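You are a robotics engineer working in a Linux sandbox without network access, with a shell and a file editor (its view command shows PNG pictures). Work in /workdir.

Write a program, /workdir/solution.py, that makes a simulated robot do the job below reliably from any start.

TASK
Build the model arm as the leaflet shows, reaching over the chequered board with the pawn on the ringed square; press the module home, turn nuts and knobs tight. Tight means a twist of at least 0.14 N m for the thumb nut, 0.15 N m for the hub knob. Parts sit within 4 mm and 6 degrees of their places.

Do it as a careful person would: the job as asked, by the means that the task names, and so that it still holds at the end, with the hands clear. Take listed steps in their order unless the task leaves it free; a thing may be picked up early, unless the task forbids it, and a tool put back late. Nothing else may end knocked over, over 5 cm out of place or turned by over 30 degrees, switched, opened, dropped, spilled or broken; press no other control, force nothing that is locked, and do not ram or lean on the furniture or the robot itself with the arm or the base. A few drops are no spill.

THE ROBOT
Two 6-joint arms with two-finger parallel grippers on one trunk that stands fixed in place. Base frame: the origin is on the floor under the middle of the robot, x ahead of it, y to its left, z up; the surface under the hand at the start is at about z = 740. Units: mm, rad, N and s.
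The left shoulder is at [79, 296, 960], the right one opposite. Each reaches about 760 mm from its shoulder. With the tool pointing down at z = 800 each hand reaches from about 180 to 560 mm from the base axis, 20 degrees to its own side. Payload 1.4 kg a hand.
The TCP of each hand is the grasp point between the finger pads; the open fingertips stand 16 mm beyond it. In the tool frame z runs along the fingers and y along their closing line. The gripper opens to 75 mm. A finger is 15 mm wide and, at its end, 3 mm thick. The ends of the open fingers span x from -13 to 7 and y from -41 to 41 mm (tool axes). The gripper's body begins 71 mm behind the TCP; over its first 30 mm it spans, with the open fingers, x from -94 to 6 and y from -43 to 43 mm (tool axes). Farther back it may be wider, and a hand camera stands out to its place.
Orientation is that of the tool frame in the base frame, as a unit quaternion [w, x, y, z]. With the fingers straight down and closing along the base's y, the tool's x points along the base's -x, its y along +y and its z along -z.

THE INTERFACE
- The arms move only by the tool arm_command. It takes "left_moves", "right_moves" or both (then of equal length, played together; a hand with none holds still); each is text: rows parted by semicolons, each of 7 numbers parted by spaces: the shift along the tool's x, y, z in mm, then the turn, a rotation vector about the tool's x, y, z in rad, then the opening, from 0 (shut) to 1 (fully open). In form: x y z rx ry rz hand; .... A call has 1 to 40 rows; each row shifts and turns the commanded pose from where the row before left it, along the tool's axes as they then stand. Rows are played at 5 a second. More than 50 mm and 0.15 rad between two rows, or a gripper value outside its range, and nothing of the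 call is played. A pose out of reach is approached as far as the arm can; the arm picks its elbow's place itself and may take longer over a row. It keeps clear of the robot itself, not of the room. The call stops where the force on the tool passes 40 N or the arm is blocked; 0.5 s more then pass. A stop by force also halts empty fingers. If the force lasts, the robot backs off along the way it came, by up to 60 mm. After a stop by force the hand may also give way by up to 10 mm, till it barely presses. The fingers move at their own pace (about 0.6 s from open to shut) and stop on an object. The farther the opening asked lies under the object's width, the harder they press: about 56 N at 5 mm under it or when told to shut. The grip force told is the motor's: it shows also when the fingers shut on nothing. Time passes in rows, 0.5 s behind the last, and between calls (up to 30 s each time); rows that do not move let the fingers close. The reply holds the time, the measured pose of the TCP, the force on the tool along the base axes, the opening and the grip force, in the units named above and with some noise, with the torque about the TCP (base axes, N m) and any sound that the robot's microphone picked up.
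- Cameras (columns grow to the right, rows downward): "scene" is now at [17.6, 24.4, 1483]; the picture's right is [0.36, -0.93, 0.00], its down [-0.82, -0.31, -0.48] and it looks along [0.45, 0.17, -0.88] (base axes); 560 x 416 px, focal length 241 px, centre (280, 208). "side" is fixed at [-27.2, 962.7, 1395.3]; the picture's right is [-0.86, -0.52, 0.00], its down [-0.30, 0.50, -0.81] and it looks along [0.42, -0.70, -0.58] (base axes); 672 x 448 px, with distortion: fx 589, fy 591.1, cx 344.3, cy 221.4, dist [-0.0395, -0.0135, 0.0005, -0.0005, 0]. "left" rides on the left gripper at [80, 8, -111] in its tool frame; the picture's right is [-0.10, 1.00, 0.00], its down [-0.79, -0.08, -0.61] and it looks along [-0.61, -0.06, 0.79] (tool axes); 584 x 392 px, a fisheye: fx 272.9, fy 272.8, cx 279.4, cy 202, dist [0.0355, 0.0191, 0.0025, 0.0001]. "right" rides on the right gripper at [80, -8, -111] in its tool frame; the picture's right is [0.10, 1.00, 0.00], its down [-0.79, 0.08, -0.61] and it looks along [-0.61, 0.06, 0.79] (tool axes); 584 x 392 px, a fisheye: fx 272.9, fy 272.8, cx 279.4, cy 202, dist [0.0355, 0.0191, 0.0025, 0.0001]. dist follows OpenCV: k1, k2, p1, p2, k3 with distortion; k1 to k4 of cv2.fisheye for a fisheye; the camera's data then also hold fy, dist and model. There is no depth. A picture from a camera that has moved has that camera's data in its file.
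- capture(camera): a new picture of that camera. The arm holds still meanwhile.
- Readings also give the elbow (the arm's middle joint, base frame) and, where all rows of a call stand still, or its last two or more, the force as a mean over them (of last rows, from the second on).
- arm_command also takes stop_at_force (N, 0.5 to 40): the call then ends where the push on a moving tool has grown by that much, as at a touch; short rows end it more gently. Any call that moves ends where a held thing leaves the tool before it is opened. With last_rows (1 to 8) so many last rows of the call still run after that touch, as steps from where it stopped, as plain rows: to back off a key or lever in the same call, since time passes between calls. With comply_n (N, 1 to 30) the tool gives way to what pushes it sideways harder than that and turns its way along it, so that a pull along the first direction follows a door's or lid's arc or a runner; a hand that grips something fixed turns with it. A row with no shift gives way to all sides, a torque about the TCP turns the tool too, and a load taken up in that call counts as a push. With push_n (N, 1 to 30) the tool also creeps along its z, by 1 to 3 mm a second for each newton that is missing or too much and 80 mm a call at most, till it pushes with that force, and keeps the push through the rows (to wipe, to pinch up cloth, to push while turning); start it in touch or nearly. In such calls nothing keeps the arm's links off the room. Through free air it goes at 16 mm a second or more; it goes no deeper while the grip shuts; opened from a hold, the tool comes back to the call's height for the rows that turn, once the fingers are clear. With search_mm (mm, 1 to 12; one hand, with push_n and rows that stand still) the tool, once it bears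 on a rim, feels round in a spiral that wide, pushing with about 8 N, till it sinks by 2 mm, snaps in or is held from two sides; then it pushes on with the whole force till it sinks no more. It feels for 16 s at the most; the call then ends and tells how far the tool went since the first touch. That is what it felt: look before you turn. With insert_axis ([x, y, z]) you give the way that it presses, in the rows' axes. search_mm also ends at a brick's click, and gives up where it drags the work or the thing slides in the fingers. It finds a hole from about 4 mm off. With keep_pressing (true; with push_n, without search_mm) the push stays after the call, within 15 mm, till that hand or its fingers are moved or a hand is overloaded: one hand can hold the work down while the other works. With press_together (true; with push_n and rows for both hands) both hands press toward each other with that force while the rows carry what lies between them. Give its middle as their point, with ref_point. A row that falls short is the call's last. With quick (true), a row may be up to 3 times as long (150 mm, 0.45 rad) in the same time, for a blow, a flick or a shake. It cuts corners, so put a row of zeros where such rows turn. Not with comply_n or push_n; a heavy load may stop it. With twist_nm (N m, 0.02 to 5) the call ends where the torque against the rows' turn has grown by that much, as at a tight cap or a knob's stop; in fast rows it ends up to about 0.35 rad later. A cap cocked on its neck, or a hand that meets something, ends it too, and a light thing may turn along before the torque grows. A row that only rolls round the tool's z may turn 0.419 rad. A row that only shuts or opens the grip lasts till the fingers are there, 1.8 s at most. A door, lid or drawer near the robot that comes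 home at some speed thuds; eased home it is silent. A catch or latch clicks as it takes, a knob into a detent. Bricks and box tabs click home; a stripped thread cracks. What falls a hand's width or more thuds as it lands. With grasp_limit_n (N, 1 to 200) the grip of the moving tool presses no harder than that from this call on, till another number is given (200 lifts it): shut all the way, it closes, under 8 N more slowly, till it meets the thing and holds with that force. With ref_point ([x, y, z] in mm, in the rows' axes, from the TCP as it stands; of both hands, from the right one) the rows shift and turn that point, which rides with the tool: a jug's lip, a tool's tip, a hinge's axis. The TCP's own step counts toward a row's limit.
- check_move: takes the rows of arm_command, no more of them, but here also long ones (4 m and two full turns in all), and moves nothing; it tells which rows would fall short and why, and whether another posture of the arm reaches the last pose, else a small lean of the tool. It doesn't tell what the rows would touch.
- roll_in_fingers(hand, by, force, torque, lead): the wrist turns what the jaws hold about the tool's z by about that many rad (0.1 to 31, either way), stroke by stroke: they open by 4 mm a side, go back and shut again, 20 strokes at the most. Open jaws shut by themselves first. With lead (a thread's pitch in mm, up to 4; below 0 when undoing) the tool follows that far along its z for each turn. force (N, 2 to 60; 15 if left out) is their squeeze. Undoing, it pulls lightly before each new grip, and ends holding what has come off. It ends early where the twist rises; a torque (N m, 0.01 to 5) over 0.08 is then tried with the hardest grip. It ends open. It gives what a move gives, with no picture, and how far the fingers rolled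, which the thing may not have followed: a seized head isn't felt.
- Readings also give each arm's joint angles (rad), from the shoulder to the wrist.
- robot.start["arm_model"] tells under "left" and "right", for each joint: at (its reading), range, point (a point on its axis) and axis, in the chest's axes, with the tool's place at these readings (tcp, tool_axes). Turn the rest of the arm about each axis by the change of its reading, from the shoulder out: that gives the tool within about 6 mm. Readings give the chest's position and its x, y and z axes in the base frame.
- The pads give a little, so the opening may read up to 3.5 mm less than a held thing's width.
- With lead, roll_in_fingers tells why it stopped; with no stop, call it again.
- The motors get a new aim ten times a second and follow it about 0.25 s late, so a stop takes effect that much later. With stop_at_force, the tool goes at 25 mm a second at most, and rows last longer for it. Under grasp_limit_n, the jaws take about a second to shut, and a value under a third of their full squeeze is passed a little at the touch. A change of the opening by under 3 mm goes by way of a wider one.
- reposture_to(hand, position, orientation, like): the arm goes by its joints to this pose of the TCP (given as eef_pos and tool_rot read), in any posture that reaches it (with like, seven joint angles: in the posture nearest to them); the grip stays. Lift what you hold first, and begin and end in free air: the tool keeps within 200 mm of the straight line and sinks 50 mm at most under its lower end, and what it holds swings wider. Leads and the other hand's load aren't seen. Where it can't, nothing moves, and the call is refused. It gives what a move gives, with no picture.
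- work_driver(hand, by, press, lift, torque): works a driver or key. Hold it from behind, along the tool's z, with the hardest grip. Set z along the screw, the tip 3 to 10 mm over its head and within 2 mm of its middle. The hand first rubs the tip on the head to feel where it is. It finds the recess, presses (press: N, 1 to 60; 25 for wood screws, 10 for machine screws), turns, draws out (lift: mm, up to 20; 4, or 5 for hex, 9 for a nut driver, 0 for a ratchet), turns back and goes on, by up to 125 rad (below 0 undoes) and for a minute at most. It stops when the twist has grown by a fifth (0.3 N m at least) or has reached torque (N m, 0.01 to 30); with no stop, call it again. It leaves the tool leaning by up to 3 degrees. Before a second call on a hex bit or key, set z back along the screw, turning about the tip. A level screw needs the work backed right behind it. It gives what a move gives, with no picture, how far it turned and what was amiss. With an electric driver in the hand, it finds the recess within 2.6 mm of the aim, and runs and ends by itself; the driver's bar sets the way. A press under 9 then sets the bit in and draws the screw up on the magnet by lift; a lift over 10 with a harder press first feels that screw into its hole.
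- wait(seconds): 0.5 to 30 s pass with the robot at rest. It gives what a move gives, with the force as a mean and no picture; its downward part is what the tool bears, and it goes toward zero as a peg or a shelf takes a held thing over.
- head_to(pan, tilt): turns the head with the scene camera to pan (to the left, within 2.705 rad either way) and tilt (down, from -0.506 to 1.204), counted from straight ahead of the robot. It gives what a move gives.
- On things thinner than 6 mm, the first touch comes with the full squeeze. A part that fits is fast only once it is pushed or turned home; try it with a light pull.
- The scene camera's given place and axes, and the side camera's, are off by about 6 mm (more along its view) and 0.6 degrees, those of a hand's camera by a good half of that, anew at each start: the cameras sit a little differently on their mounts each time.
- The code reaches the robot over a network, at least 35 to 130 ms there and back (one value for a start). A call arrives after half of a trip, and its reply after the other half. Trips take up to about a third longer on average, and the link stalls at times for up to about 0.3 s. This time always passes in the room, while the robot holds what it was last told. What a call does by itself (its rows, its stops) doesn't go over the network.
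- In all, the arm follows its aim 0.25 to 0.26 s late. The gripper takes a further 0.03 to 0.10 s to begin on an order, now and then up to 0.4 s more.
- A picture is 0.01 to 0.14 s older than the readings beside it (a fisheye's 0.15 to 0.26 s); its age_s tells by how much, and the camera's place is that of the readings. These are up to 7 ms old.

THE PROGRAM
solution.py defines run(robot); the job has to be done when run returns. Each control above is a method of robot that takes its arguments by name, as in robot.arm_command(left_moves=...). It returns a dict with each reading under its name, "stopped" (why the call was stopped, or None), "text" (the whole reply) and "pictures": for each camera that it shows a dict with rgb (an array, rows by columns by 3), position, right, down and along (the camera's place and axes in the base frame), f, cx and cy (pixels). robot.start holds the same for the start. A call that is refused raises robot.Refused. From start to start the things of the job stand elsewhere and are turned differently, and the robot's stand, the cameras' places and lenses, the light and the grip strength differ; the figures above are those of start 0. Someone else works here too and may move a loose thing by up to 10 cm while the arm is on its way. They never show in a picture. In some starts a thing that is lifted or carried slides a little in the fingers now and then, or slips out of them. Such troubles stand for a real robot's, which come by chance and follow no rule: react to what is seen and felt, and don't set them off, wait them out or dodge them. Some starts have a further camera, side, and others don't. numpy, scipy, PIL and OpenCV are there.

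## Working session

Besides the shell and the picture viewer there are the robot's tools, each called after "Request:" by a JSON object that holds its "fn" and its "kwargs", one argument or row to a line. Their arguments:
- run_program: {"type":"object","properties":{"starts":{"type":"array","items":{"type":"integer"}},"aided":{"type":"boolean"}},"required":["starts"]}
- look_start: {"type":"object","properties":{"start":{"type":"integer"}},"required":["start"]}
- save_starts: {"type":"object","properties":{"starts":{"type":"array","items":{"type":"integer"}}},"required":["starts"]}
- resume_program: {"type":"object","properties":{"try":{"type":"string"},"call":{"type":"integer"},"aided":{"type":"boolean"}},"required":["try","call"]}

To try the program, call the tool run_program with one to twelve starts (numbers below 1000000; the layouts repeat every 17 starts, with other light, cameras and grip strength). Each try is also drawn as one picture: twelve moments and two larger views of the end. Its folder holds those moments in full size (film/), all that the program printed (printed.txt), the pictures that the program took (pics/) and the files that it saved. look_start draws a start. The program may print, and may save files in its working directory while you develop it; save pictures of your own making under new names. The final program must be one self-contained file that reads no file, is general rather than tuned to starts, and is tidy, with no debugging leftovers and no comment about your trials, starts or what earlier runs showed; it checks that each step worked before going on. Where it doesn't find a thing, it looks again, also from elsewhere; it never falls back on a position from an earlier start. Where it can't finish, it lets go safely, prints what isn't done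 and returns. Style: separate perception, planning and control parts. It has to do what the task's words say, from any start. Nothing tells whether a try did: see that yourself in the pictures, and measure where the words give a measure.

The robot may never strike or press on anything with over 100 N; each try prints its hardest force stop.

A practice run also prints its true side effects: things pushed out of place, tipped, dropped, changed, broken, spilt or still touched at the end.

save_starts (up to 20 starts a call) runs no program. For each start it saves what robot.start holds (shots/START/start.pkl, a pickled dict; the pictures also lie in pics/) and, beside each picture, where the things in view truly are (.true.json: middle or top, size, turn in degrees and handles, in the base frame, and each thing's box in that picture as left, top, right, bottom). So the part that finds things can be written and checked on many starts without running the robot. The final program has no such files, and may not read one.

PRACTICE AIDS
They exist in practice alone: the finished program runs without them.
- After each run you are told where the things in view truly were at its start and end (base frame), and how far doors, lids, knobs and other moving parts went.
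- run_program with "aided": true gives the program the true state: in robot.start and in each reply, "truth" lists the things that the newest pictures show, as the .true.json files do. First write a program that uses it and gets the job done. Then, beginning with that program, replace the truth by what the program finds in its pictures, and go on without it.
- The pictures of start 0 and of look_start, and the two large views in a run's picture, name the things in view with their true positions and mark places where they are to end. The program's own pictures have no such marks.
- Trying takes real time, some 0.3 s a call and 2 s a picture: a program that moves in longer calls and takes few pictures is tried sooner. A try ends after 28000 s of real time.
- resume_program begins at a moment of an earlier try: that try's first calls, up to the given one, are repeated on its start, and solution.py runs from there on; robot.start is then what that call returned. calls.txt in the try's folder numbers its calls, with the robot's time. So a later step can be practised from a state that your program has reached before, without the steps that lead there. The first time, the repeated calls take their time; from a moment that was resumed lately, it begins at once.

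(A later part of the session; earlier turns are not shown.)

```bash
cd /workdir && cat src/e_world.py dev.py lg.py && (time python fake.py 0 5 1) 2>&1 | tail -30
```

```text
# =============================================================================
# Perception: keeping track of the things
# =============================================================================

CAMERAS = {side: f"{side} camera" for side in SIDES}
GOOD_SUPPORT = 0.5


def on_table(shift, turn_deg):
    """Covariance of a step that keeps a thing flat on what it stands on."""
    return spread([shift, shift, 0.05], [0.03, 0.03, turn_deg])


def model_doubt(shape, pose, eye):
    """How far a fit may be off because the shape's sizes are not exact."""
    ray = transform(pose, shape.middle) - eye
    doubt = spread(0.15, 0.03 + 10 / shape.radius ** 1.15)
    doubt[:3, :3] += np.outer(ray, ray) * (0.12 / shape.radius) ** 2
    return doubt


class World:
    """The things on the table, with the belief about where they are."""

    def __init__(self, belief):
        self.belief = belief
        self.shapes, self.last_seen = {}, {}
        self.mounted = [BOARD]
        self.scenery = Shape()
        self.table = np.zeros(MAP_SIZE, np.uint8)

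    def add(self, thing, shape, pose, doubt, moves_with=None):
        self.shapes[thing] = shape
        self.belief.put(thing, pose, doubt, moves_with)

    def lose(self, *things):
        for thing in things:
            self.last_seen[thing] = transform(self.belief.pose(thing), self.shapes.pop(thing).middle)

    def all_but(self, *things):
        return joined([self.scenery] + [shape.at(self.belief.pose(thing))
                                        for thing, shape in self.shapes.items() if thing not in things])

    def find(self, views, steps, fallen=False):
        """Enters the parts of these steps that the views show; returns the other steps."""
        steps = list(steps)
        for thorough in (False, True):
            if steps:
                wanted = [LOADED_STAND if step.kind is MODEL_GRIPPER and STAND not in self.shapes
                          else step.kind for step in steps]
                found = find_parts(TableMap(views, self.all_but()), self.table, wanted, thorough, fallen)
                for kind, pose in sorted(found, key=lambda entry: -entry[1][1, 3]):
                    self._enter(steps.pop(wanted.index(kind)), kind, pose)
                    wanted.remove(kind)
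        return steps

    def _enter(self, step, kind, pose):
        doubt = on_table(4, 3 + 100 / kind.shape.radius * (kind.turns != ROUND))
        if kind is LOADED_STAND:
            self.add(STAND, STAND_SHAPE, pose, doubt)
            self.add(step.name, step.kind.shape, raised(pose, STAND_FLOOR), spread(0.5, [1, 1, 3]), STAND)
        else:
            self.add(step.name, kind.shape, pose, doubt)

    def riders(self, thing):
        """A thing with all that is mounted on it."""
        return [thing] + [rider for other in self.mounted if other != BOARD and STEP_OF[other].base == thing
                          for rider in self.riders(other)]

    def move(self, thing, pose, doubt):
        """A thing has gone to about this pose, with all that is mounted on it."""
        riders, motion = self.riders(thing), pose @ inverse(self.belief.pose(thing))
        self.belief.poses.update({rider: motion @ self.belief.pose(rider) for rider in riders})
        self.belief.loosen(riders, doubt)

    def jostle(self, thing):
        """A mounted part, and each of those that bear it, may have moved within its play."""
        bearer = thing
        while bearer in STEP_OF:
            step = STEP_OF[bearer]
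            self.belief.loosen(self.riders(bearer), spread([0.3, 0.3, 0.1], [0.25, 0.25, 0.7]))
            self.belief.measure(bearer, step.base, self.belief.pose(step.base) @ step.seat,
                                spread([1.8, 1.8, 1.2], [2.5, 2.5, 9]))
            bearer = step.base
        self.belief.loosen(self.riders(BOARD), on_table(0.15, 0.05))

    def mount_camera(self, side, picture, opening):
        """Works out how a hand's camera sits, from where it shows the fingers."""
        view, tool = View(picture), self.belief.postures[side].pose
        fit = locate(view, finger_outline(opening), tool, spread([2.5, 2.5, 4], 0.35, view.pose), count=4)
        seen = fit.support > GOOD_SUPPORT
        mount = inverse(fit.pose if seen else tool) @ view.pose
        tool = self.belief.tool(side)
        self.belief.put(CAMERAS[side], tool @ mount, spread(0.01, 0.01), side, side)
        self.belief.loosen([CAMERAS[side]], spread(0.5 if seen else 3, 0.3), tool[:3, 3])
        log('mount', side, fit.support)  #DEV
        return seen

    def aim(self, view, side, opening, posture=None):
        """Gives a hand's view the pose that it is now believed to have been taken from."""
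        tool = self.belief.tool(side, posture)
        view.pose = tool @ self.belief.poses[CAMERAS[side]]
        view.hand = hand_shape(opening).at(tool)
        return view

    def observe(self, view, side, thing, upset=None):
        """Corrects the belief about a thing, if the view shows it; returns the fit.

        `upset` is the covariance of a step that the thing may or may not have made.
        """
        belief, camera, shape = self.belief, CAMERAS[side], self.shapes[thing]
        pose, others = belief.pose(thing), self.all_but(thing)
        doubt = belief.doubt(thing, camera) + model_doubt(shape, pose, view.eye)
        fit = locate(view, shape, pose, doubt, others, 3)
        enough = 16 if thing != BOARD else 800 if np.trace(doubt[:3, :3]) > 30 else 150
        far = locate(view, shape, pose, doubt + upset, others, 4) if upset is not None else fit
        log('  see', thing, '%.2f/%.2f n%d s%.0f' % (fit.support, far.support, fit.samples, fit.surprise), sv(step_between(pose, fit.pose)), sv(step_between(pose, far.pose)) if far.support > fit.support + 0.03 else '')  #DEV
        if far.samples >= enough and far.support > max(fit.support + self.wariness(thing, far), GOOD_SUPPORT) or (
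                upset is not None and fit.surprise > 25 and far.support > GOOD_SUPPORT):
            belief.loosen(self.riders(thing), upset)
            fit, doubt = far, doubt + upset
            log('  UPSET', thing)  #DEV
        fit.good = fit.samples >= enough and fit.support > GOOD_SUPPORT + 0.05 * (thing == BOARD)
        note_fit(view, thing, fit)  #DEV
        if fit.good:
            belief.learn(thing, camera, doubt, fit.pose, fit.covariance)
        return fit

    def wariness(self, thing, fit):
        """How much more support than the expected pose a fit needs to show that a thing has moved."""
        if thing not in self.mounted:
            return 0.06
        chance, step = 0.04 + (fit.samples + 1) ** -0.5, STEP_OF.get(thing)
        if thing == BOARD or step.kind in LINKS:
            return chance
        astray = norm(transform(inverse(self.seat(step)) @ fit.pose, UP * step.entry)[:2])
        return chance + np.interp(astray, (2, 4), (0, 0.15))

    def seat(self, step):
        """The pose that a step's part is to have."""
        seat = self.belief.pose(step.base) @ step.seat
        if len(step.pins) == 1:
            seat[:2, 3] = transform(self.belief.pose(*step.pins), HORN.shape.middle)[:2]
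        elif step.pins:
            first, second = (transform(self.belief.pose(thing), UP * self.shapes[thing].height)
                             for thing in step.pins)
            seat = level_pose(*(first + second)[:2] / 2, seat[2, 3], np.arctan2(*(second - first)[1::-1]))
        return seat

    def misfit(self, step):
        """How far a part is from its seat: sideways, upward and in tilt."""
        offset = inverse(self.seat(step)) @ self.belief.pose(step.name)
        return np.array([norm(offset[:2, 3]), offset[2, 3], tilt_of(offset)])

    def leaflet_seat(self, thing):
        return self.belief.pose(BOARD) @ leaflet_pose(thing)

    def skew(self, thing):
        """How far a part is turned from the way that the leaflet shows it."""
        return wrap(yaw_of(self.belief.pose(thing)) - yaw_of(self.leaflet_seat(thing)))
import glob,pickle,os,sys,time,json
os.environ.setdefault('OPENBLAS_NUM_THREADS','1')
for _f in sorted(glob.glob('/workdir/src/*.py')): exec(compile(open(_f).read(),_f,'exec'))
from mont import mont
np.set_printoptions(suppress=True,precision=2,linewidth=170)
def shots(f):
    o=[];h=open(f,'rb')
    while True:
        try:o.append(pickle.load(h))
        except Exception: return o
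def overlay(view,shapes,others=None,size=500,pad=12,gamma=0.7,box_=None):
    others=others or Shape()
    px=[view.visible_edges(s,others)[1] for s in shapes]; a=np.concatenate(px)
    if len(a)==0: a=np.array([[0,0],[583,391.]])
    c=(a.min(0)+a.max(0))/2; h=(a.max(0)-a.min(0)).max()/2+pad
    if box_ is not None: c,h=np.array(box_[:2],float),box_[2]
    s=size/(2*h); M=np.array([[s,0,size/2-s*c[0]],[0,s,size/2-s*c[1]]])
    im=cv2.warpAffine(view.image,M,(size,size),flags=cv2.INTER_CUBIC)
    im=np.ascontiguousarray((255*(im.clip(0,255)/255)**gamma).astype(np.uint8)[...,::-1])
    for p,col in zip(px,[(0,255,0),(255,0,255),(255,255,0),(0,0,255)]*9):
        for u in p@M[:,:2].T+M[:,2]: cv2.circle(im,tuple(np.rint(u*16).astype(int)),12,col,-1,cv2.LINE_AA,4)
    return im
def sv(step): return np.r_[step[:3],step[3:]/DEG].round(2)
def record(d):
    R=shots(d+'/rec.pkl'); fs=sorted((int(os.path.basename(f).split('_')[0]),f) for f in glob.glob(d+'/pics/*.png'))
    caps=[c for c in R if c['name']=='capture']
    for c,(i,f) in zip(caps,fs[len(fs)-len(caps):]): c['file']=f
    return pickle.load(open(d+'/start.pkl','rb')),R
def picture(d,c):
    (k,p),=c['reply']['pictures'].items(); return k,dict(p,rgb=cv2.imread(c['file'])[...,::-1])

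_LOG={}
def log(*a):
    a=[str(x).replace('np.float64','') if isinstance(x,list) else x for x in a]
    if 'f' in _LOG:
        R=_LOG['R']; print('%d t%.0f'%(R.n,R.last['t']),*[np.round(x,2) if isinstance(x,float) else ('['+' '.join('%.1f'%y for y in x)+']') if isinstance(x,np.ndarray) and x.ndim==1 else x for x in a],file=_LOG['f'],flush=True)
def note_fit(view,thing,fit):
    if 'g' in _LOG: pickle.dump((_LOG['R'].n,thing,view.pose,fit.pose,fit.support,view.hand.solids),_LOG['g']); _LOG['g'].flush()
def start_log(robot):
    from rec import Rec
    R=Rec(robot); _LOG.update(R=R,f=open('log.txt','w'),g=open('fits.pkl','wb'),h=open('errs.pkl','wb')); R.log=log; return R

OPT={}
TRUE_NAME={BOARD:'chequered baseboard','pawn':'model pawn','battery':'battery pack','shoulder horn':'servo horn','elbow horn':'servo horn','first counterweight':'counterweight','second counterweight':'counterweight'}
def truth_of(b,thing):
    T=[t for t in b.robot.truth if t['name']==TRUE_NAME.get(thing,thing)]
    m=transform(b.belief.pose(thing),b.world.shapes[thing].middle)
    return min(T,key=lambda t:norm(m-t['centre'])) if T else None
def check(b,thing,show=True):
    """Logs belief minus truth, both relative to the baseboard."""
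    if 'f' not in _LOG or not getattr(b.robot,'truth',None) or thing not in b.world.shapes: return
    t,tb=truth_of(b,thing),truth_of(b,BOARD)
    if not t or not tb: return
    if thing==BOARD: return log('   truth board',tb['centre'],tb['yaw'],tb['tilt'])
    B=b.belief.pose(BOARD); TB=level_pose(*tb['centre'][:2],740,tb['yaw']*DEG)
    P=TB@inverse(B)@b.belief.pose(thing); m=transform(P,b.world.shapes[thing].middle); k=[s for s in STEPS if s.name==thing][0].kind
    e=np.r_[m-t['centre'],wrap(yaw_of(P)/DEG-t['yaw'],360/k.turns)*(k.turns!=ROUND)]
    ray=unit(transform(b.belief.pose(thing),b.world.shapes[thing].middle)-b.belief.pose(CAMERAS[b.side])[:3,3])
    pickle.dump((b.robot.n,thing,b.held==thing,e,ray,t,tb),_LOG['h']); _LOG['h'].flush()
    if show: log('   truth',thing,'err',e,'in board',transform(inverse(TB),t['centre']),'yaw',wrap(t['yaw']-tb['yaw'],360),'tilt',t['tilt'],'board',tb['centre'][:2],tb['yaw'])
def save_state(b,i):
    r=b.robot; b.robot=b.arms.robot=None
    pickle.dump((i,_plain(b)),open('state_%d.pkl'%r.n,'wb')); b.robot=b.arms.robot=r; log('STATE',r.n,i)
def load_state(f,R):
    i,d=pickle.load(open(f,'rb')); b=Builder.__new__(Builder); b.__dict__.update(d); b.robot=b.arms.robot=R
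    SH={s.name:s.kind.shape for s in STEPS}|{BOARD:BASEBOARD.shape,STAND:STAND_SHAPE}
    b.world.shapes={k:SH[k] for k in b.world.shapes}; return i,b

def quaternion_pose(position, quaternion):
    w, *vector = quaternion
    return make_pose(position, rotation(unit(vector) * 2 * np.arctan2(norm(vector), w)))
def _plain(b):
    import copy
    d={k:v for k,v in b.__dict__.items() if not callable(v)}; w=copy.copy(b.world); w.__dict__={k:v for k,v in w.__dict__.items() if not callable(v)}; d['world']=w; return d
import sys,re
run,a=sys.argv[1],sys.argv[2]; pat=sys.argv[3] if len(sys.argv)>3 else '.'
L=open('runs/%s/log.txt'%run.replace(':','_start')).read().split('\n')
if '-' in a: lo,hi=map(int,a.split('-'))
else:
    S={int(l.split()[4]):int(l.split()[0]) for l in L if ' STATE ' in l}; lo=S[int(a)]; hi=S.get(int(a)+1,10**6)
for l in L:
    w=l.split()
    if w and w[0].isdigit() and lo<=int(w[0])<=hi and re.search(pat,l): print(re.sub(r' +',' ',' '.join(w[:1]+w[2:])).replace('-0.0','0').replace('.0 ',' ').replace('.0]',']').replace('0.','.').replace('1.','1.')[:170] if 0 else re.sub(r'(?<![\d])0\.(?=\d)','.',re.sub(r'\.0(?=[ \],]|$)','',' '.join(w[:1]+w[2:])))[:170])
    self.attempt(self.fetch, later)
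    ~~~~~~~~~~~~^^^^^^^^^^^^^^^^^^^
  File "/workdir/src/j_builder.py", line 519, in attempt
    self.persist(action, step)
    ~~~~~~~~~~~~^^^^^^^^^^^^^^
  File "/workdir/src/j_builder.py", line 510, in persist
    return action(step)
  File "/workdir/src/j_builder.py", line 402, in fetch
    self.draw_nearer(step)
    ~~~~~~~~~~~~~~~~^^^^^^
  File "/workdir/src/j_builder.py", line 398, in draw_nearer
    self.push(step, *push)
    ~~~~~~~~~^^^^^^^^^^^^^
  File "/workdir/src/j_builder.py", line 138, in push
    self.seek(step)
    ~~~~~~~~~^^^^^^
  File "/workdir/src/i_hands.py", line 164, in seek
    if shots and not self.world.find([self.world.aim(*shot) for shot in shots], [step], fallen=True):
                     ~~~~~~~~~~~~~~~^^^^^^^^^^^^^^^^^^^^^^^^^^^^^^^^^^^^^^^^^^^^^^^^^^^^^^^^^^^^^^^^
  File "/workdir/src/e_world.py", line 53, in find
    self._enter(steps.pop(wanted.index(kind)), kind, pose)
                          ~~~~~~~~~~~~^^^^^^
ValueError: Kind(shape=<dev.Shape object at 0x7fb0732ec050>, turns=2, colours=(((-180, 360), (0, 0.2), (0.55, 9)),), grips=(Grip(x=0, y=0, across='x', width=25, tip=1.2, cost=np.float64(1.4142135623730951), swing=-1.0471975511965976, roll=0.0), Grip(x=0, y=0, across='x', width=25, tip=1.2, cost=np.float64(2.214213562373095), swing=-1.0471975511965976, roll=-0.11785714285714285), Grip(x=0, y=0, across='x', width=25, tip=1.2, cost=np.float64(2.214213562373095), swing=-1.0471975511965976, roll=0.11785714285714285), Grip(x=0, y=0, across='x', width=25, tip=1.2, cost=np.float64(1.2649110640673518), swing=-0.8377580409572782, roll=0.0), Grip(x=0, y=0, across='x', width=25, tip=1.2, cost=np.float64(2.064911064067352), swing=-0.8377580409572782, roll=-0.11785714285714285), Grip(x=0, y=0, across='x', width=25, tip=1.2, cost=np.float64(2.064911064067352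), swing=-0.8377580409572782, roll=0.11785714285714285), Grip(x=0, y=0, across='x', width=25, tip=1.2, cost=np.float64(1.0954451150103321), swing=-0.6283185307179586, roll=0.0), Grip(x=0, y=0, across='x', width=25, tip=1.2, cost=np.float64(1.8954451150103322), swing=-0.6283185307179586, roll=-0.11785714285714285), Grip(x=0, y=0, across='x', width=25, tip=1.2, cost=np.float64(1.8954451150103322), swing=-0.6283185307179586, roll=0.11785714285714285), Grip(x=0, y=0, across='x', width=25, tip=1.2, cost=np.float64(0.8944271909999159), swing=-0.4188790204786391, roll=0.0), Grip(x=0, y=0, across='x', width=25, tip=1.2, cost=np.float64(1.694427190999916), swing=-0.4188790204786391, roll=-0.11785714285714285), Grip(x=0, y=0, across='x', width=25, tip=1.2, cost=np.float64(1.694427190999916), swing=-0.4188790204786391, roll=0.11785714285714285), Grip(x=0, y=0, across='x', width=25, tip=1.2, cost=np.float64(0.6324555320336759), swing=-0.20943951023931956, roll=0.0), Grip(x=0, y=0, across='x', width=25, tip=1.2, cost=np.float64(1.4324555320336758), swing=-0.20943951023931956, roll=-0.11785714285714285), Grip(x=0, y=0, across='x', width=25, tip=1.2, cost=np.float64(1.4324555320336758), swing=-0.20943951023931956, roll=0.11785714285714285), Grip(x=0, y=0, across='x', width=25, tip=1.2, cost=np.float64(0.0), swing=0.0, roll=0.0), Grip(x=0, y=0, across='x', width=25, tip=1.2, cost=np.float64(0.8), swing=0.0, roll=-0.11785714285714285), Grip(x=0, y=0, across='x', width=25, tip=1.2, cost=np.float64(0.8), swing=0.0, roll=0.11785714285714285), Grip(x=0, y=0, across='x', width=25, tip=1.2, cost=np.float64(0.6324555320336759), swing=0.20943951023931956, roll=0.0), Grip(x=0, y=0, across='x', width=25, tip=1.2, cost=np.float64(1.4324555320336758), swing=0.20943951023931956, roll=-0.11785714285714285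), Grip(x=0, y=0, across='x', width=25, tip=1.2, cost=np.float64(1.4324555320336758), swing=0.20943951023931956, roll=0.11785714285714285), Grip(x=0, y=0, across='x', width=25, tip=1.2, cost=np.float64(0.8944271909999159), swing=0.4188790204786391, roll=0.0), Grip(x=0, y=0, across='x', width=25, tip=1.2, cost=np.float64(1.694427190999916), swing=0.4188790204786391, roll=-0.11785714285714285), Grip(x=0, y=0, across='x', width=25, tip=1.2, cost=np.float64(1.694427190999916), swing=0.4188790204786391, roll=0.11785714285714285), Grip(x=0, y=0, across='x', width=25, tip=1.2, cost=np.float64(1.0954451150103321), swing=0.6283185307179586, roll=0.0), Grip(x=0, y=0, across='x', width=25, tip=1.2, cost=np.float64(1.8954451150103322), swing=0.6283185307179586, roll=-0.11785714285714285), Grip(x=0, y=0, across='x', width=25, tip=1.2, cost=np.float64(1.8954451150103322), swing=0.6283185307179586, roll=0.11785714285714285), Grip(x=0, y=0, across='x', width=25, tip=1.2, cost=np.float64(1.2649110640673518), swing=0.8377580409572782, roll=0.0), Grip(x=0, y=0, across='x', width=25, tip=1.2, cost=np.float64(2.064911064067352), swing=0.8377580409572782, roll=-0.11785714285714285), Grip(x=0, y=0, across='x', width=25, tip=1.2, cost=np.float64(2.064911064067352), swing=0.8377580409572782, roll=0.11785714285714285), Grip(x=0, y=0, across='x', width=25, tip=1.2, cost=np.float64(1.4142135623730951), swing=1.0471975511965976, roll=0.0), Grip(x=0, y=0, across='x', width=25, tip=1.2, cost=np.float64(2.214213562373095), swing=1.0471975511965976, roll=-0.11785714285714285), Grip(x=0, y=0, across='x', width=25, tip=1.2, cost=np.float64(2.214213562373095), swing=1.0471975511965976, roll=0.11785714285714285), Grip(x=0, y=-22, across='x', width=25, tip=1.2, cost=np.float64(1.854213562373095), swing=-1.0471975511965976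, roll=0.0), Grip(x=0, y=-22, across='x', width=25, tip=1.2, cost=np.float64(2.654213562373095), swing=-1.0471975511965976, roll=-0.11785714285714285), Grip(x=0, y=-22, across='x', width=25, tip=1.2, cost=np.float64(2.654213562373095), swing=-1.0471975511965976, roll=0.11785714285714285), Grip(x=0, y=-22, across='x', width=25, tip=1.2, cost=np.float64(1.7049110640673517), swing=-0.8377580409572782, roll=0.0), Grip(x=0, y=-22, across='x', width=25, tip=1.2, cost=np.float64(2.5049110640673518), swing=-0.8377580409572782, roll=-0.11785714285714285), Grip(x=0, y=-22, across='x', width=25, tip=1.2, cost=np.float64(2.5049110640673518), swing=-0.8377580409572782, roll=0.11785714285714285), Grip(x=0, y=-22, across='x', width=25, tip=1.2, cost=np.float64(1.535445115010332), swing=-0.6283185307179586, roll=0.0), Grip(x=0, y=-22, across='x', width=25, tip=1.2, cost=np.float64(2.335445115010332), swing=-0.6283185307179586, roll=-0.11785714285714285), Grip(x=0, y=-22, across='x', width=25, tip=1.2, cost=np.float64(2.335445115010332), swing=-0.6283185307179586, roll=0.11785714285714285), Grip(x=0, y=-22, across='x', width=25, tip=1.2, cost=np.float64(1.334427190999916), swing=-0.4188790204786391, roll=0.0), Grip(x=0, y=-22, across='x', width=25, tip=1.2, cost=np.float64(2.134427190999916), swing=-0.4188790204786391, roll=-0.11785714285714285), Grip(x=0, y=-22, across='x', width=25, tip=1.2, cost=np.float64(2.134427190999916), swing=-0.4188790204786391, roll=0.11785714285714285), Grip(x=0, y=-22, across='x', width=25, tip=1.2, cost=np.float64(1.072455532033676), swing=-0.20943951023931956, roll=0.0), Grip(x=0, y=-22, across='x', width=25, tip=1.2, cost=np.float64(1.872455532033676), swing=-0.20943951023931956, roll=-0.11785714285714285), Grip(x=0, y=-22, across='x', width=25, tip=1.2,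 cost=np.float64(1.872455532033676), swing=-0.20943951023931956, roll=0.11785714285714285), Grip(x=0, y=-22, across='x', width=25, tip=1.2, cost=np.float64(0.44), swing=0.0, roll=0.0), Grip(x=0, y=-22, across='x', width=25, tip=1.2, cost=np.float64(1.24), swing=0.0, roll=-0.11785714285714285), Grip(x=0, y=-22, across='x', width=25, tip=1.2, cost=np.float64(1.24), swing=0.0, roll=0.11785714285714285), Grip(x=0, y=-22, across='x', width=25, tip=1.2, cost=np.float64(1.072455532033676), swing=0.20943951023931956, roll=0.0), Grip(x=0, y=-22, across='x', width=25, tip=1.2, cost=np.float64(1.872455532033676), swing=0.20943951023931956, roll=-0.11785714285714285), Grip(x=0, y=-22, across='x', width=25, tip=1.2, cost=np.float64(1.872455532033676), swing=0.20943951023931956, roll=0.11785714285714285), Grip(x=0, y=-22, across='x', width=25, tip=1.2, cost=np.float64(1.334427190999916), swing=0.4188790204786391, roll=0.0), Grip(x=0, y=-22, across='x', width=25, tip=1.2, cost=np.float64(2.134427190999916), swing=0.4188790204786391, roll=-0.11785714285714285), Grip(x=0, y=-22, across='x', width=25, tip=1.2, cost=np.float64(2.134427190999916), swing=0.4188790204786391, roll=0.11785714285714285), Grip(x=0, y=-22, across='x', width=25, tip=1.2, cost=np.float64(1.535445115010332), swing=0.6283185307179586, roll=0.0), Grip(x=0, y=-22, across='x', width=25, tip=1.2, cost=np.float64(2.335445115010332), swing=0.6283185307179586, roll=-0.11785714285714285), Grip(x=0, y=-22, across='x', width=25, tip=1.2, cost=np.float64(2.335445115010332), swing=0.6283185307179586, roll=0.11785714285714285), Grip(x=0, y=-22, across='x', width=25, tip=1.2, cost=np.float64(1.7049110640673517), swing=0.8377580409572782, roll=0.0), Grip(x=0, y=-22, across='x', width=25, tip=1.2, cost=np.float64(2.5049110640673518),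 swing=0.8377580409572782, roll=-0.11785714285714285), Grip(x=0, y=-22, across='x', width=25, tip=1.2, cost=np.float64(2.5049110640673518), swing=0.8377580409572782, roll=0.11785714285714285), Grip(x=0, y=-22, across='x', width=25, tip=1.2, cost=np.float64(1.854213562373095), swing=1.0471975511965976, roll=0.0), Grip(x=0, y=-22, across='x', width=25, tip=1.2, cost=np.float64(2.654213562373095), swing=1.0471975511965976, roll=-0.11785714285714285), Grip(x=0, y=-22, across='x', width=25, tip=1.2, cost=np.float64(2.654213562373095), swing=1.0471975511965976, roll=0.11785714285714285), Grip(x=0, y=22, across='x', width=25, tip=1.2, cost=np.float64(1.854213562373095), swing=-1.0471975511965976, roll=0.0), Grip(x=0, y=22, across='x', width=25, tip=1.2, cost=np.float64(2.654213562373095), swing=-1.0471975511965976, roll=-0.11785714285714285), Grip(x=0, y=22, across='x', width=25, tip=1.2, cost=np.float64(2.654213562373095), swing=-1.0471975511965976, roll=0.11785714285714285), Grip(x=0, y=22, across='x', width=25, tip=1.2, cost=np.float64(1.7049110640673517), swing=-0.8377580409572782, roll=0.0), Grip(x=0, y=22, across='x', width=25, tip=1.2, cost=np.float64(2.5049110640673518), swing=-0.8377580409572782, roll=-0.11785714285714285), Grip(x=0, y=22, across='x', width=25, tip=1.2, cost=np.float64(2.5049110640673518), swing=-0.8377580409572782, roll=0.11785714285714285), Grip(x=0, y=22, across='x', width=25, tip=1.2, cost=np.float64(1.535445115010332), swing=-0.6283185307179586, roll=0.0), Grip(x=0, y=22, across='x', width=25, tip=1.2, cost=np.float64(2.335445115010332), swing=-0.6283185307179586, roll=-0.11785714285714285), Grip(x=0, y=22, across='x', width=25, tip=1.2, cost=np.float64(2.335445115010332), swing=-0.6283185307179586, roll=0.11785714285714285), Grip(x=0, y=22, across='x',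 width=25, tip=1.2, cost=np.float64(1.334427190999916), swing=-0.4188790204786391, roll=0.0), Grip(x=0, y=22, across='x', width=25, tip=1.2, cost=np.float64(2.134427190999916), swing=-0.4188790204786391, roll=-0.11785714285714285), Grip(x=0, y=22, across='x', width=25, tip=1.2, cost=np.float64(2.134427190999916), swing=-0.4188790204786391, roll=0.11785714285714285), Grip(x=0, y=22, across='x', width=25, tip=1.2, cost=np.float64(1.072455532033676), swing=-0.20943951023931956, roll=0.0), Grip(x=0, y=22, across='x', width=25, tip=1.2, cost=np.float64(1.872455532033676), swing=-0.20943951023931956, roll=-0.11785714285714285), Grip(x=0, y=22, across='x', width=25, tip=1.2, cost=np.float64(1.872455532033676), swing=-0.20943951023931956, roll=0.11785714285714285), Grip(x=0, y=22, across='x', width=25, tip=1.2, cost=np.float64(0.44), swing=0.0, roll=0.0), Grip(x=0, y=22, across='x', width=25, tip=1.2, cost=np.float64(1.24), swing=0.0, roll=-0.11785714285714285), Grip(x=0, y=22, across='x', width=25, tip=1.2, cost=np.float64(1.24), swing=0.0, roll=0.11785714285714285), Grip(x=0, y=22, across='x', width=25, tip=1.2, cost=np.float64(1.072455532033676), swing=0.20943951023931956, roll=0.0), Grip(x=0, y=22, across='x', width=25, tip=1.2, cost=np.float64(1.872455532033676), swing=0.20943951023931956, roll=-0.11785714285714285), Grip(x=0, y=22, across='x', width=25, tip=1.2, cost=np.float64(1.872455532033676), swing=0.20943951023931956, roll=0.11785714285714285), Grip(x=0, y=22, across='x', width=25, tip=1.2, cost=np.float64(1.334427190999916), swing=0.4188790204786391, roll=0.0), Grip(x=0, y=22, across='x', width=25, tip=1.2, cost=np.float64(2.134427190999916), swing=0.4188790204786391, roll=-0.11785714285714285), Grip(x=0, y=22, across='x', width=25, tip=1.2, cost=np.float64(2.134427190999916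), swing=0.4188790204786391, roll=0.11785714285714285), Grip(x=0, y=22, across='x', width=25, tip=1.2, cost=np.float64(1.535445115010332), swing=0.6283185307179586, roll=0.0), Grip(x=0, y=22, across='x', width=25, tip=1.2, cost=np.float64(2.335445115010332), swing=0.6283185307179586, roll=-0.11785714285714285), Grip(x=0, y=22, across='x', width=25, tip=1.2, cost=np.float64(2.335445115010332), swing=0.6283185307179586, roll=0.11785714285714285), Grip(x=0, y=22, across='x', width=25, tip=1.2, cost=np.float64(1.7049110640673517), swing=0.8377580409572782, roll=0.0), Grip(x=0, y=22, across='x', width=25, tip=1.2, cost=np.float64(2.5049110640673518), swing=0.8377580409572782, roll=-0.11785714285714285), Grip(x=0, y=22, across='x', width=25, tip=1.2, cost=np.float64(2.5049110640673518), swing=0.8377580409572782, roll=0.11785714285714285), Grip(x=0, y=22, across='x', width=25, tip=1.2, cost=np.float64(1.854213562373095), swing=1.0471975511965976, roll=0.0), Grip(x=0, y=22, across='x', width=25, tip=1.2, cost=np.float64(2.654213562373095), swing=1.0471975511965976, roll=-0.11785714285714285), Grip(x=0, y=22, across='x', width=25, tip=1.2, cost=np.float64(2.654213562373095), swing=1.0471975511965976, roll=0.11785714285714285)), lie=array([[1., 0., 0., 0.],
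       [0., 1., 0., 0.],
       [0., 0., 1., 0.],
       [0., 0., 0., 1.]]), righted=None) is not in list

real	1m1.603s
user	1m0.982s
sys	0m0.568s
```

```bash
cd /workdir && for d in runs/027_* runs/028_* runs/026_* runs/025_*; do echo $d $(stat -c %y $d/start.pkl | cut -c12-19) $(stat -c %y $d/log.txt 2>/dev/null | cut -c12-19) $(tail -1 $d/log.txt 2>/dev/null| cut -c1-14); done; cat rec.py
```

```text
runs/027_start31 07:00:12 08:20:40 1389 t2613 STA
runs/027_start35 07:02:05 07:09:14 121 t219 STATE
runs/027_start37 07:02:12 07:44:46 792 t1421 STAT
runs/027_start40 07:01:11 07:52:00 937 t1640 STAT
runs/027_start41 07:02:11 07:50:45 888 t1605 STAT
runs/027_start42 07:00:11 08:02:15 996 t1782 STAT
runs/027_start43 07:01:12 08:00:26 964 t1810 STAT
runs/027_start45 07:00:10 07:48:16
runs/027_start46 07:02:09 08:11:46 1204 t2350 STA
runs/027_start50 07:01:10 07:47:54 815 t1502 STAT
runs/027_start73 07:00:12 07:36:36 623 t1223 STAT
runs/027_start90 07:01:13 07:40:25 629 t1326 STAT
runs/028_start31 08:28:59 08:30:29 36 t45 STATE 3
runs/028_start45 08:28:59 08:30:27 36 t47 STATE 3
runs/028_start46 08:29:00 08:30:34 36 t47 STATE 3
runs/028_start73 08:29:00 08:30:29 36 t48 STATE 3
runs/026_start5 06:35:48 06:52:36 164 t628 push
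runs/025_start5 06:30:41 06:34:59 50 t234 push?
"""Development only: records every call and reply."""
import pickle,time
class Rec:
    def __init__(s,robot):
        s._r=robot; s.start=robot.start; s.Refused=robot.Refused; s.tag=''; s._f=open('rec.pkl','wb'); s.n=0; s.last=robot.start; s.cap=1e9; s.truth=None
        pickle.dump(robot.start,open('start.pkl','wb'))
    def __getattr__(s,name):
        def call(**kw):
            if s.last['t']>s.cap: raise s.Late()
            r=getattr(s._r,name)(**kw); s.n+=1
            if 't' in r: s.last=r
            s.truth=r.get('truth')
            if name!='capture':
                x=[l for l in r['text'].split('\n') if not l.startswith(('stops so far','t:','left_','right_','left joints','right joints','chest','head pan'))]
                if x and 'log' in s.__dict__: s.log('  TEXT',' | '.join(x)[:400])
            q=dict(r); q['pictures']={k:{a:b for a,b in p.items() if a!='rgb'} for k,p in r.get('pictures',{}).items()}
            pickle.dump(dict(n=s.n,name=name,kw=kw,tag=s.tag,reply=q),s._f); s._f.flush()
            return r
        return call
```

```bash
cd /workdir && python lg.py 027:31 1077-1130 | cut -c1-150 | head -70
```

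```text
1077 see baseboard .91/.91 n290 s4 [-.8 1 .1 .1 .1 0]
1077 see forearm .73/.74 n342 s1 [-.2 .2 -.1 -.1 .1 .3]
1077 skew .33
1077 truth forearm err [-1.1 -.8 .3 -.7] in board [39 38 143] yaw -89 tilt 0 board [537, 181] -90
1077 straighten upper arm 4.05 None
1077 straighten upper arm 4.05 None
1077 STATE 1077 17
1077 == model gripper [('left', (3.7), (0, 0, 'y', 22, 78.5, 0, 0, .0), 56)]
1079 see baseboard .00/.00 n0 s0 [0 0 0 0 0 0]
1079 see stand .81/.81 n163 s1 [-1.1 .4 .5 0 -.1 -.3]
1079 see model gripper .63/.65 n166 s1 [.6 -.7 -.7 .6 -0 -1.4]
1080 descend [-.1 1.1 7.6 .1 .3 .2] .44
1081 descend [0 1 2.1 .3 .1 -.1] -.44
1082 descend [-.5 .5 -2.6 0 -.2 .2] -2.01
1083 shut 21 22
1086 see baseboard .00/.00 n0 s0 [0 0 0 0 0 0]
1086 see forearm .69/.67 n168 s3 [.1 .3 .1 .1 -0 -.3]
1086 see model gripper .66/.74 n138 s3 [.4 .2 .5 .2 .5 -1] [4.8 .5 .8 .6 .4 -.2]
1086 UPSET model gripper
1086 truth model gripper err [4.1 .3 1.6 -.2] in board [42 -27 230] yaw 90 tilt 1 board [537, 181] -90
1088 line [-.4 -.5 6.5 -.3 .1 .2] -1.82
1089 line [.1 .8 4.2 -0 -.3 .3] -.92
1090 line [-.6 1.2 2.1 0 -.2 .3] -.56
1091 line [-.9 -.2 1.8 -.2 -0 -.1] -1.02
1092 line [-.6 .3 2.6 -.2 -.1 -.1] -3.02
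1093 feel r0 [1.6 -1.5 75 -.3 -.6 -.1] 1.78 0 [0 0 0]
1094 feel r1.5 [-.8 .1 69.5 .3 .5 -1.1] -.91 .8 [-.5 .5 0]
1095 feel r0 [1.7 -1.2 61.6 -.2 -.2 -.3] 1.94 0 [-.7 .2 0]
1096 feel r0 [3.2 -1 53.3 -.1 -.4 -.2] .59 0 [.4 -.4 -0]
1097 feel r0 [4.3 -1.5 46.9 -.1 -.5 -.2] .88 0 [1.7 -.7 -0]
1098 feel r0 [.9 -.3 32.1 .5 .7 -.2] -.22 .8 [2.9 -1 -0]
1099 feel r0 [4 -1.1 25.8 0 -.2 -.2] 1.52 0 [1.8 -.7 -0]
1100 feel r1.5 [1.9 -.9 20 .6 .5 -1.4] -.53 .8 [2.8 -.9 -0]
1101 feel r0 [5.4 -1.9 13.2 .1 -.4 -.4] .57 0 [2.5 -1 -0]
1105 see baseboard .14/.14 n1 s0 [0 -0 0 -0 -0 0]
1105 see forearm .71/.71 n251 s1 [-.4 -.3 .5 .2 -.1 .7]
1105 see model gripper .80/.76 n134 s1 [1.5 -.5 -.1 -.1 .2 -.6]
1105 truth model gripper err [4.7 .1 1.4 -1.5] in board [40 -32 221] yaw 91 tilt 1 board [537, 181] -90
1106 line [-.1 -.3 9.4 -.2 -.2 -.1] 1.03
1107 line [.6 -.2 7.8 -.2 -.4 -.1] .84
1108 line [.8 .1 5.7 -.3 -.5 .1] .92
1109 line [-.7 1 .5 .2 .4 .1] .18
1110 feel r0 [1.4 .2 71.2 -.2 -.3 .2] 2.45 0 [0 0 0]
1111 feel r0 [1.7 -.4 62.7 -.2 -.3 .2] .93 0 [.6 .3 -0]
1112 feel r0 [3.3 -1 53.8 -.2 -.4 .1] -.21 0 [1.1 .1 -0]
1113 feel r0 [3.4 -1.1 43.9 -.3 -.3 .1] .22 0 [2.1 -.3 -0]
1114 feel r0 [4.5 -1.4 33.5 -.1 -.2 .2] -.73 0 [2.7 -.6 -0]
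1118 see baseboard .30/.32 n3 s0 [-0 .1 -0 0 0 0]
1118 see forearm .69/.67 n205 s0 [.1 .7 .1 0 -0 -0]
1118 see model gripper .78/.78 n110 s0 [.7 -.1 -.1 -0 0 -0]
1118 truth model gripper err [5.7 .1 1.3 -.9] in board [41 -35 221] yaw 92 tilt 1 board [537, 181] -90
1119 line [2.2 -1.1 15 -.2 -.6 .3] .63
1120 line [.4 -.6 7.2 -.1 -.3 -.1] .77
1121 line [-.4 -.9 3.2 -.2 -0 -.3] 1.55
1122 line [-.4 -.3 1.3 -.1 .1 0] -.32
1123 feel r0 [1.2 -.6 70.4 -.2 -.2 .1] -.12 0 [0 0 0]
1124 feel r0 [1.2 -.7 59.8 -.2 -.2 .1] .86 0 [.5 -.1 -0]
1125 feel r0 [2 -.8 49.5 -.2 -.1 .1] .33 0 [.8 -.2 -0]
1126 feel r0 [2.4 -.6 38.1 -.2 -.1 .1] .25 0 [1.3 -.4 -0]
1127 feel r0 [3.3 -.4 27.8 -.2 -.1 .2] .25 0 [1.8 -.4 -0]
1128 feel r0 [5.4 -.3 16.5 -.3 -.1 .3] .11 0 [2.5 -.3 -0]
```

```bash
cd /workdir && python lg.py 027:31 36-130 '==|SETBACK|shut|descend|push|TEXT|found' | cut -c1-170 | head -60; grep -h "== " runs/027_start*/log.txt runs/023_start*/log.txt | grep -E "push rod|upper arm|forearm|clamp" | grep -vE "swing=0.0, roll=0.0|0.0, 0.0\), -?[0-9]+\)\]$" | cut -c1-220 | head -30
```

```text
36 pushes 1 4 3 [686.4 456.9] 1.94
36 pushes 2 3.41 20 [650.4 455.6] 1.94
36 push? 6.03 [722.4 458.1] 1.94
36 push left [737.1 421.2 754.9] [-41 -1.4 1.4] [.7 0 -.7] [-0 1 -0]
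40 descend [.1 -.5 9.6 -.1 -.1 -.2] -.38
41 descend [.4 -.2 9.2 0 -.2 -.1] .06
42 descend [.6 -0 -1.6 0 -.2 -.1] 1.12
43 push [4 -.9 -.6 .1 -.9 -0] .78
44 push [2.5 -.6 .7 .1 -.3 -.2] -.44
52 found clamp bar [698.5 457.3 740] [0 0 1]
52 == fetch clamp bar left 3.02 Grip(x=0, y=0, across='x', width=25, tip=1.2, cost=np.float64(1.0954451150103321), swing=-.6283185307179586, roll=.0) [327.5 -20 740]
55 descend [.1 -.4 7.9 -0 .2 -0] -.3
56 descend [-1.8 -.3 .6 -.1 .3 -.1] .05
57 descend [-0 -.2 -1 .1 .1 .2] .85
58 shut 23.8 25
67 pushes 1 4.64 2 [664.4 74.9] 85.73
67 pushes 1 4.08 4 [672.5 182.6] 85.73
67 pushes 3 3.88 33 [671.6 185.6] 105.63
67 push? 5.61 [667.1 110.8] 85.73
67 push left [656.5 32.6 756.3] [7.3 76.6 .5] [.4 -.3 -.9] [.6 .8 -0]
69 see push rod .91/.91 n75 s0 [-.3 -0 .1 -0 -0 -0]
71 descend [-.8 -.4 6.4 -0 .3 -.1] .63
72 descend [.6 -.1 4 .1 0 -.1] -1.43
73 descend [.3 .2 -.6 -.1 -.2 -.1] 1.85
74 push [.5 -8.8 -.8 -1.1 -.5 -1.1] .16
74 truth push rod err [-.8 -6.1 .3 -.2] in board [63 131 3] yaw -4 tilt 0 board [537, 180] -90
75 push [-.7 4.8 -.4 .6 .5 .5] .85
75 truth push rod err [-2.8 -40.1 .3 -.2] in board [29 133 3] yaw -4 tilt 0 board [537, 180] -90
76 push [-1.2 -6.9 -.2 -.5 .1 -.7] -.89
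76 truth push rod err [-2.8 -46.1 .3 -.2] in board [23 133 3] yaw -4 tilt 0 board [537, 180] -90
77 push [-.1 6.2 .9 .8 .1 .9] -.08
77 truth push rod err [-5.8 -80.1 .3 -1.2] in board [-11 136 3] yaw -3 tilt 0 board [537, 180] -90
85 found push rod [672.2 192.4 740] [0 0 1]
85 == fetch push rod left 3.25 Grip(x=0, y=0, across='y', width=12, tip=1.2, cost=np.float64(1.694427190999916), swing=.4188790204786391, roll=.22) [385 485 740]
87 see push rod .83/.83 n104 s0 [-0 .3 0 0 -0 .1]
88 descend [-.4 -.2 10.6 -.1 -.1 -.1] 1.01
89 descend [-.1 1.2 2.4 .3 .1 .2] .81
90 descend [.7 1.1 .1 .3 -.1 .2] 1.56
91 shut 0 12
91 SETBACK push rod the fingers have missed the part
94 == fetch push rod left 3.25 Grip(x=0, y=0, across='y', width=12, tip=1.2, cost=np.float64(1.694427190999916), swing=.4188790204786391, roll=.22) [385 485 740]
96 see push rod .15/.85 n102 s1 [.2 -.1 .1 0 -0 -0] [22.1 1.2 .2 -0 -0 6.8]
96 UPSET push rod
96 SETBACK push rod the part has moved
98 pushes 1 5.18 3 [690.7 265.8] 92.76
98 pushes 1 4.65 4 [658.2 192.1] 92.76
98 pushes 1 4.2 6 [676.2 193] 92.76
98 pushes 2 4.16 17 [688.9 301.7] 92.76
98 pushes 2 3.47 20 [667 193.3] 103.03
98 push? 6.23 [694.1 193.8] 92.76
98 push left [703.6 151.2 756] [-40.2 -1.9 .7] [.5 0 -.8] [0 -1 -0]
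100 see push rod .82/.82 n85 s1 [.2 -0 .1 0 -0 -.1]
102 descend [.3 -.2 7.9 -.1 -.1 -.1] .43
103 descend [-.5 .1 3.6 -0 0 -.1] .27
104 descend [-.4 .1 -1.1 -.1 .1 -.1] .64
105 push [4.1 -.7 2.1 .2 -1.4 .6] -.62
105 truth push rod err [9.6 1.1 .3 1.8] in board [-13 148 3] yaw 1 tilt 0 board [537, 180] -90
106 push [4.6 1.4 3.2 -.4 -1.1 .4] 2.15
106 truth push rod err [25.6 2.1 .3 5.8] in board [-12 132 3] yaw -3 tilt 0 board [537, 180] -90
114 found push rod [663.1 192.8 740] [0 0 1]
52 t90 == fetch clamp bar left 3.02 Grip(x=0, y=0, across='x', width=25, tip=1.2, cost=np.float64(1.0954451150103321), swing=-0.6283185307179586, roll=0.0) [327.5 -20.0 740.0]
85 t159 == fetch push rod left 3.25 Grip(x=0, y=0, across='y', width=12, tip=1.2, cost=np.float64(1.694427190999916), swing=0.4188790204786391, roll=0.22) [385.0 485.0 740.0]
94 t179 == fetch push rod left 3.25 Grip(x=0, y=0, across='y', width=12, tip=1.2, cost=np.float64(1.694427190999916), swing=0.4188790204786391, roll=0.22) [385.0 485.0 740.0]
114 t229 == fetch push rod left 3.69 Grip(x=-25, y=0, across='y', width=12, tip=1.2, cost=np.float64(2.1944271909999156), swing=0.4188790204786391, roll=0.22) [482.5 -40.0 740.0]
124 t254 == fetch push rod left 3.69 Grip(x=-25, y=0, across='y', width=12, tip=1.2, cost=np.float64(2.1944271909999156), swing=0.4188790204786391, roll=0.22) [482.5 -40.0 740.0]
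128 t269 == fetch push rod left 3.7 Grip(x=0, y=0, across='y', width=12, tip=1.2, cost=np.float64(1.8954451150103322), swing=0.6283185307179586, roll=0.22) [482.5 -40.0 740.0]
138 t290 == fetch push rod left 3.69 Grip(x=0, y=0, across='y', width=12, tip=1.2, cost=np.float64(1.8954451150103322), swing=0.6283185307179586, roll=0.22) [482.5 -40.0 740.0]
178 t401 == fetch push rod left 3.4 Grip(x=0, y=0, across='y', width=12, tip=1.2, cost=np.float64(1.8954451150103322), swing=0.6283185307179586, roll=-0.22) [385.0 485.0 740.0]
187 t423 == fetch push rod left 3.45 Grip(x=0, y=0, across='y', width=12, tip=1.2, cost=np.float64(1.8954451150103322), swing=0.6283185307179586, roll=-0.22) [385.0 485.0 740.0]
596 t1179 == fetch push rod left 2.86 Grip(x=0, y=0, across='y', width=12, tip=1.2, cost=np.float64(1.694427190999916), swing=0.4188790204786391, roll=-0.22) [380.0 280.0 740.0]
68 t114 == fetch push rod right 1.42 Grip(x=0, y=0, across='y', width=12, tip=1.2, cost=np.float64(0.8), swing=0.0, roll=-0.22) [300.0 50.0 740.0]
36 t44 == fetch push rod left 3.53 Grip(x=25, y=0, across='y', width=12, tip=1.2, cost=np.float64(1.932455532033676), swing=0.20943951023931956, roll=-0.22) [392.5 155.0 740.0]
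153 t251 == clamp bar  [('left', (1.3), (0, 0, 'x', 25, 1.2, (0.63), -0.21, 0.0), 24)]
51 t88 == fetch push rod right 2.77 Grip(x=0, y=0, across='y', width=12, tip=1.2, cost=np.float64(0.8), swing=0.0, roll=-0.22) [360.0 -285.0 740.0]
680 t1281 == forearm  [('right', (2.0), (15, 0, 'y', 29, 1.2, (0.63), -0.21, 0.0), 32)]
36 t47 == fetch push rod left 2.62 Grip(x=0, y=0, across='y', width=12, tip=1.2, cost=np.float64(0.8), swing=0.0, roll=0.22) [400.0 -50.0 740.0]
68 t118 == fetch push rod left 2.25 Grip(x=25, y=0, across='y', width=12, tip=1.2, cost=np.float64(1.3), swing=0.0, roll=-0.22) [307.5 477.5 740.0]
81 t165 == fetch push rod left 2.26 Grip(x=25, y=0, across='y', width=12, tip=1.2, cost=np.float64(1.3), swing=0.0, roll=-0.22) [307.5 477.5 740.0]
92 t203 == fetch push rod left 2.66 Grip(x=0, y=0, across='y', width=12, tip=1.2, cost=np.float64(0.8), swing=0.0, roll=-0.22) [282.5 280.0 740.0]
36 t46 == fetch push rod left 1.12 Grip(x=0, y=0, across='y', width=12, tip=1.2, cost=np.float64(0.8), swing=0.0, roll=-0.22) [400.0 327.5 740.0]
573 t1048 == forearm  [('left', (0.9), (15, 0, 'y', 29, 1.2, (0.63), 0.21, 0.0), 16)]
141 t406 == fetch push rod right 3.13 Grip(x=0, y=0, across='y', width=12, tip=1.2, cost=np.float64(1.2649110640673518), swing=-0.8377580409572782, roll=0.0) [385.0 -200.0 740.0]
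150 t424 == fetch push rod right 3.15 Grip(x=0, y=0, across='y', width=12, tip=1.2, cost=np.float64(1.2649110640673518), swing=-0.8377580409572782, roll=0.0) [385.0 -200.0 740.0]
154 t432 == fetch push rod right 2.79 Grip(x=-25, y=0, across='y', width=12, tip=1.2, cost=np.float64(1.3), swing=0.0, roll=-0.22) [385.0 -200.0 740.0]
```

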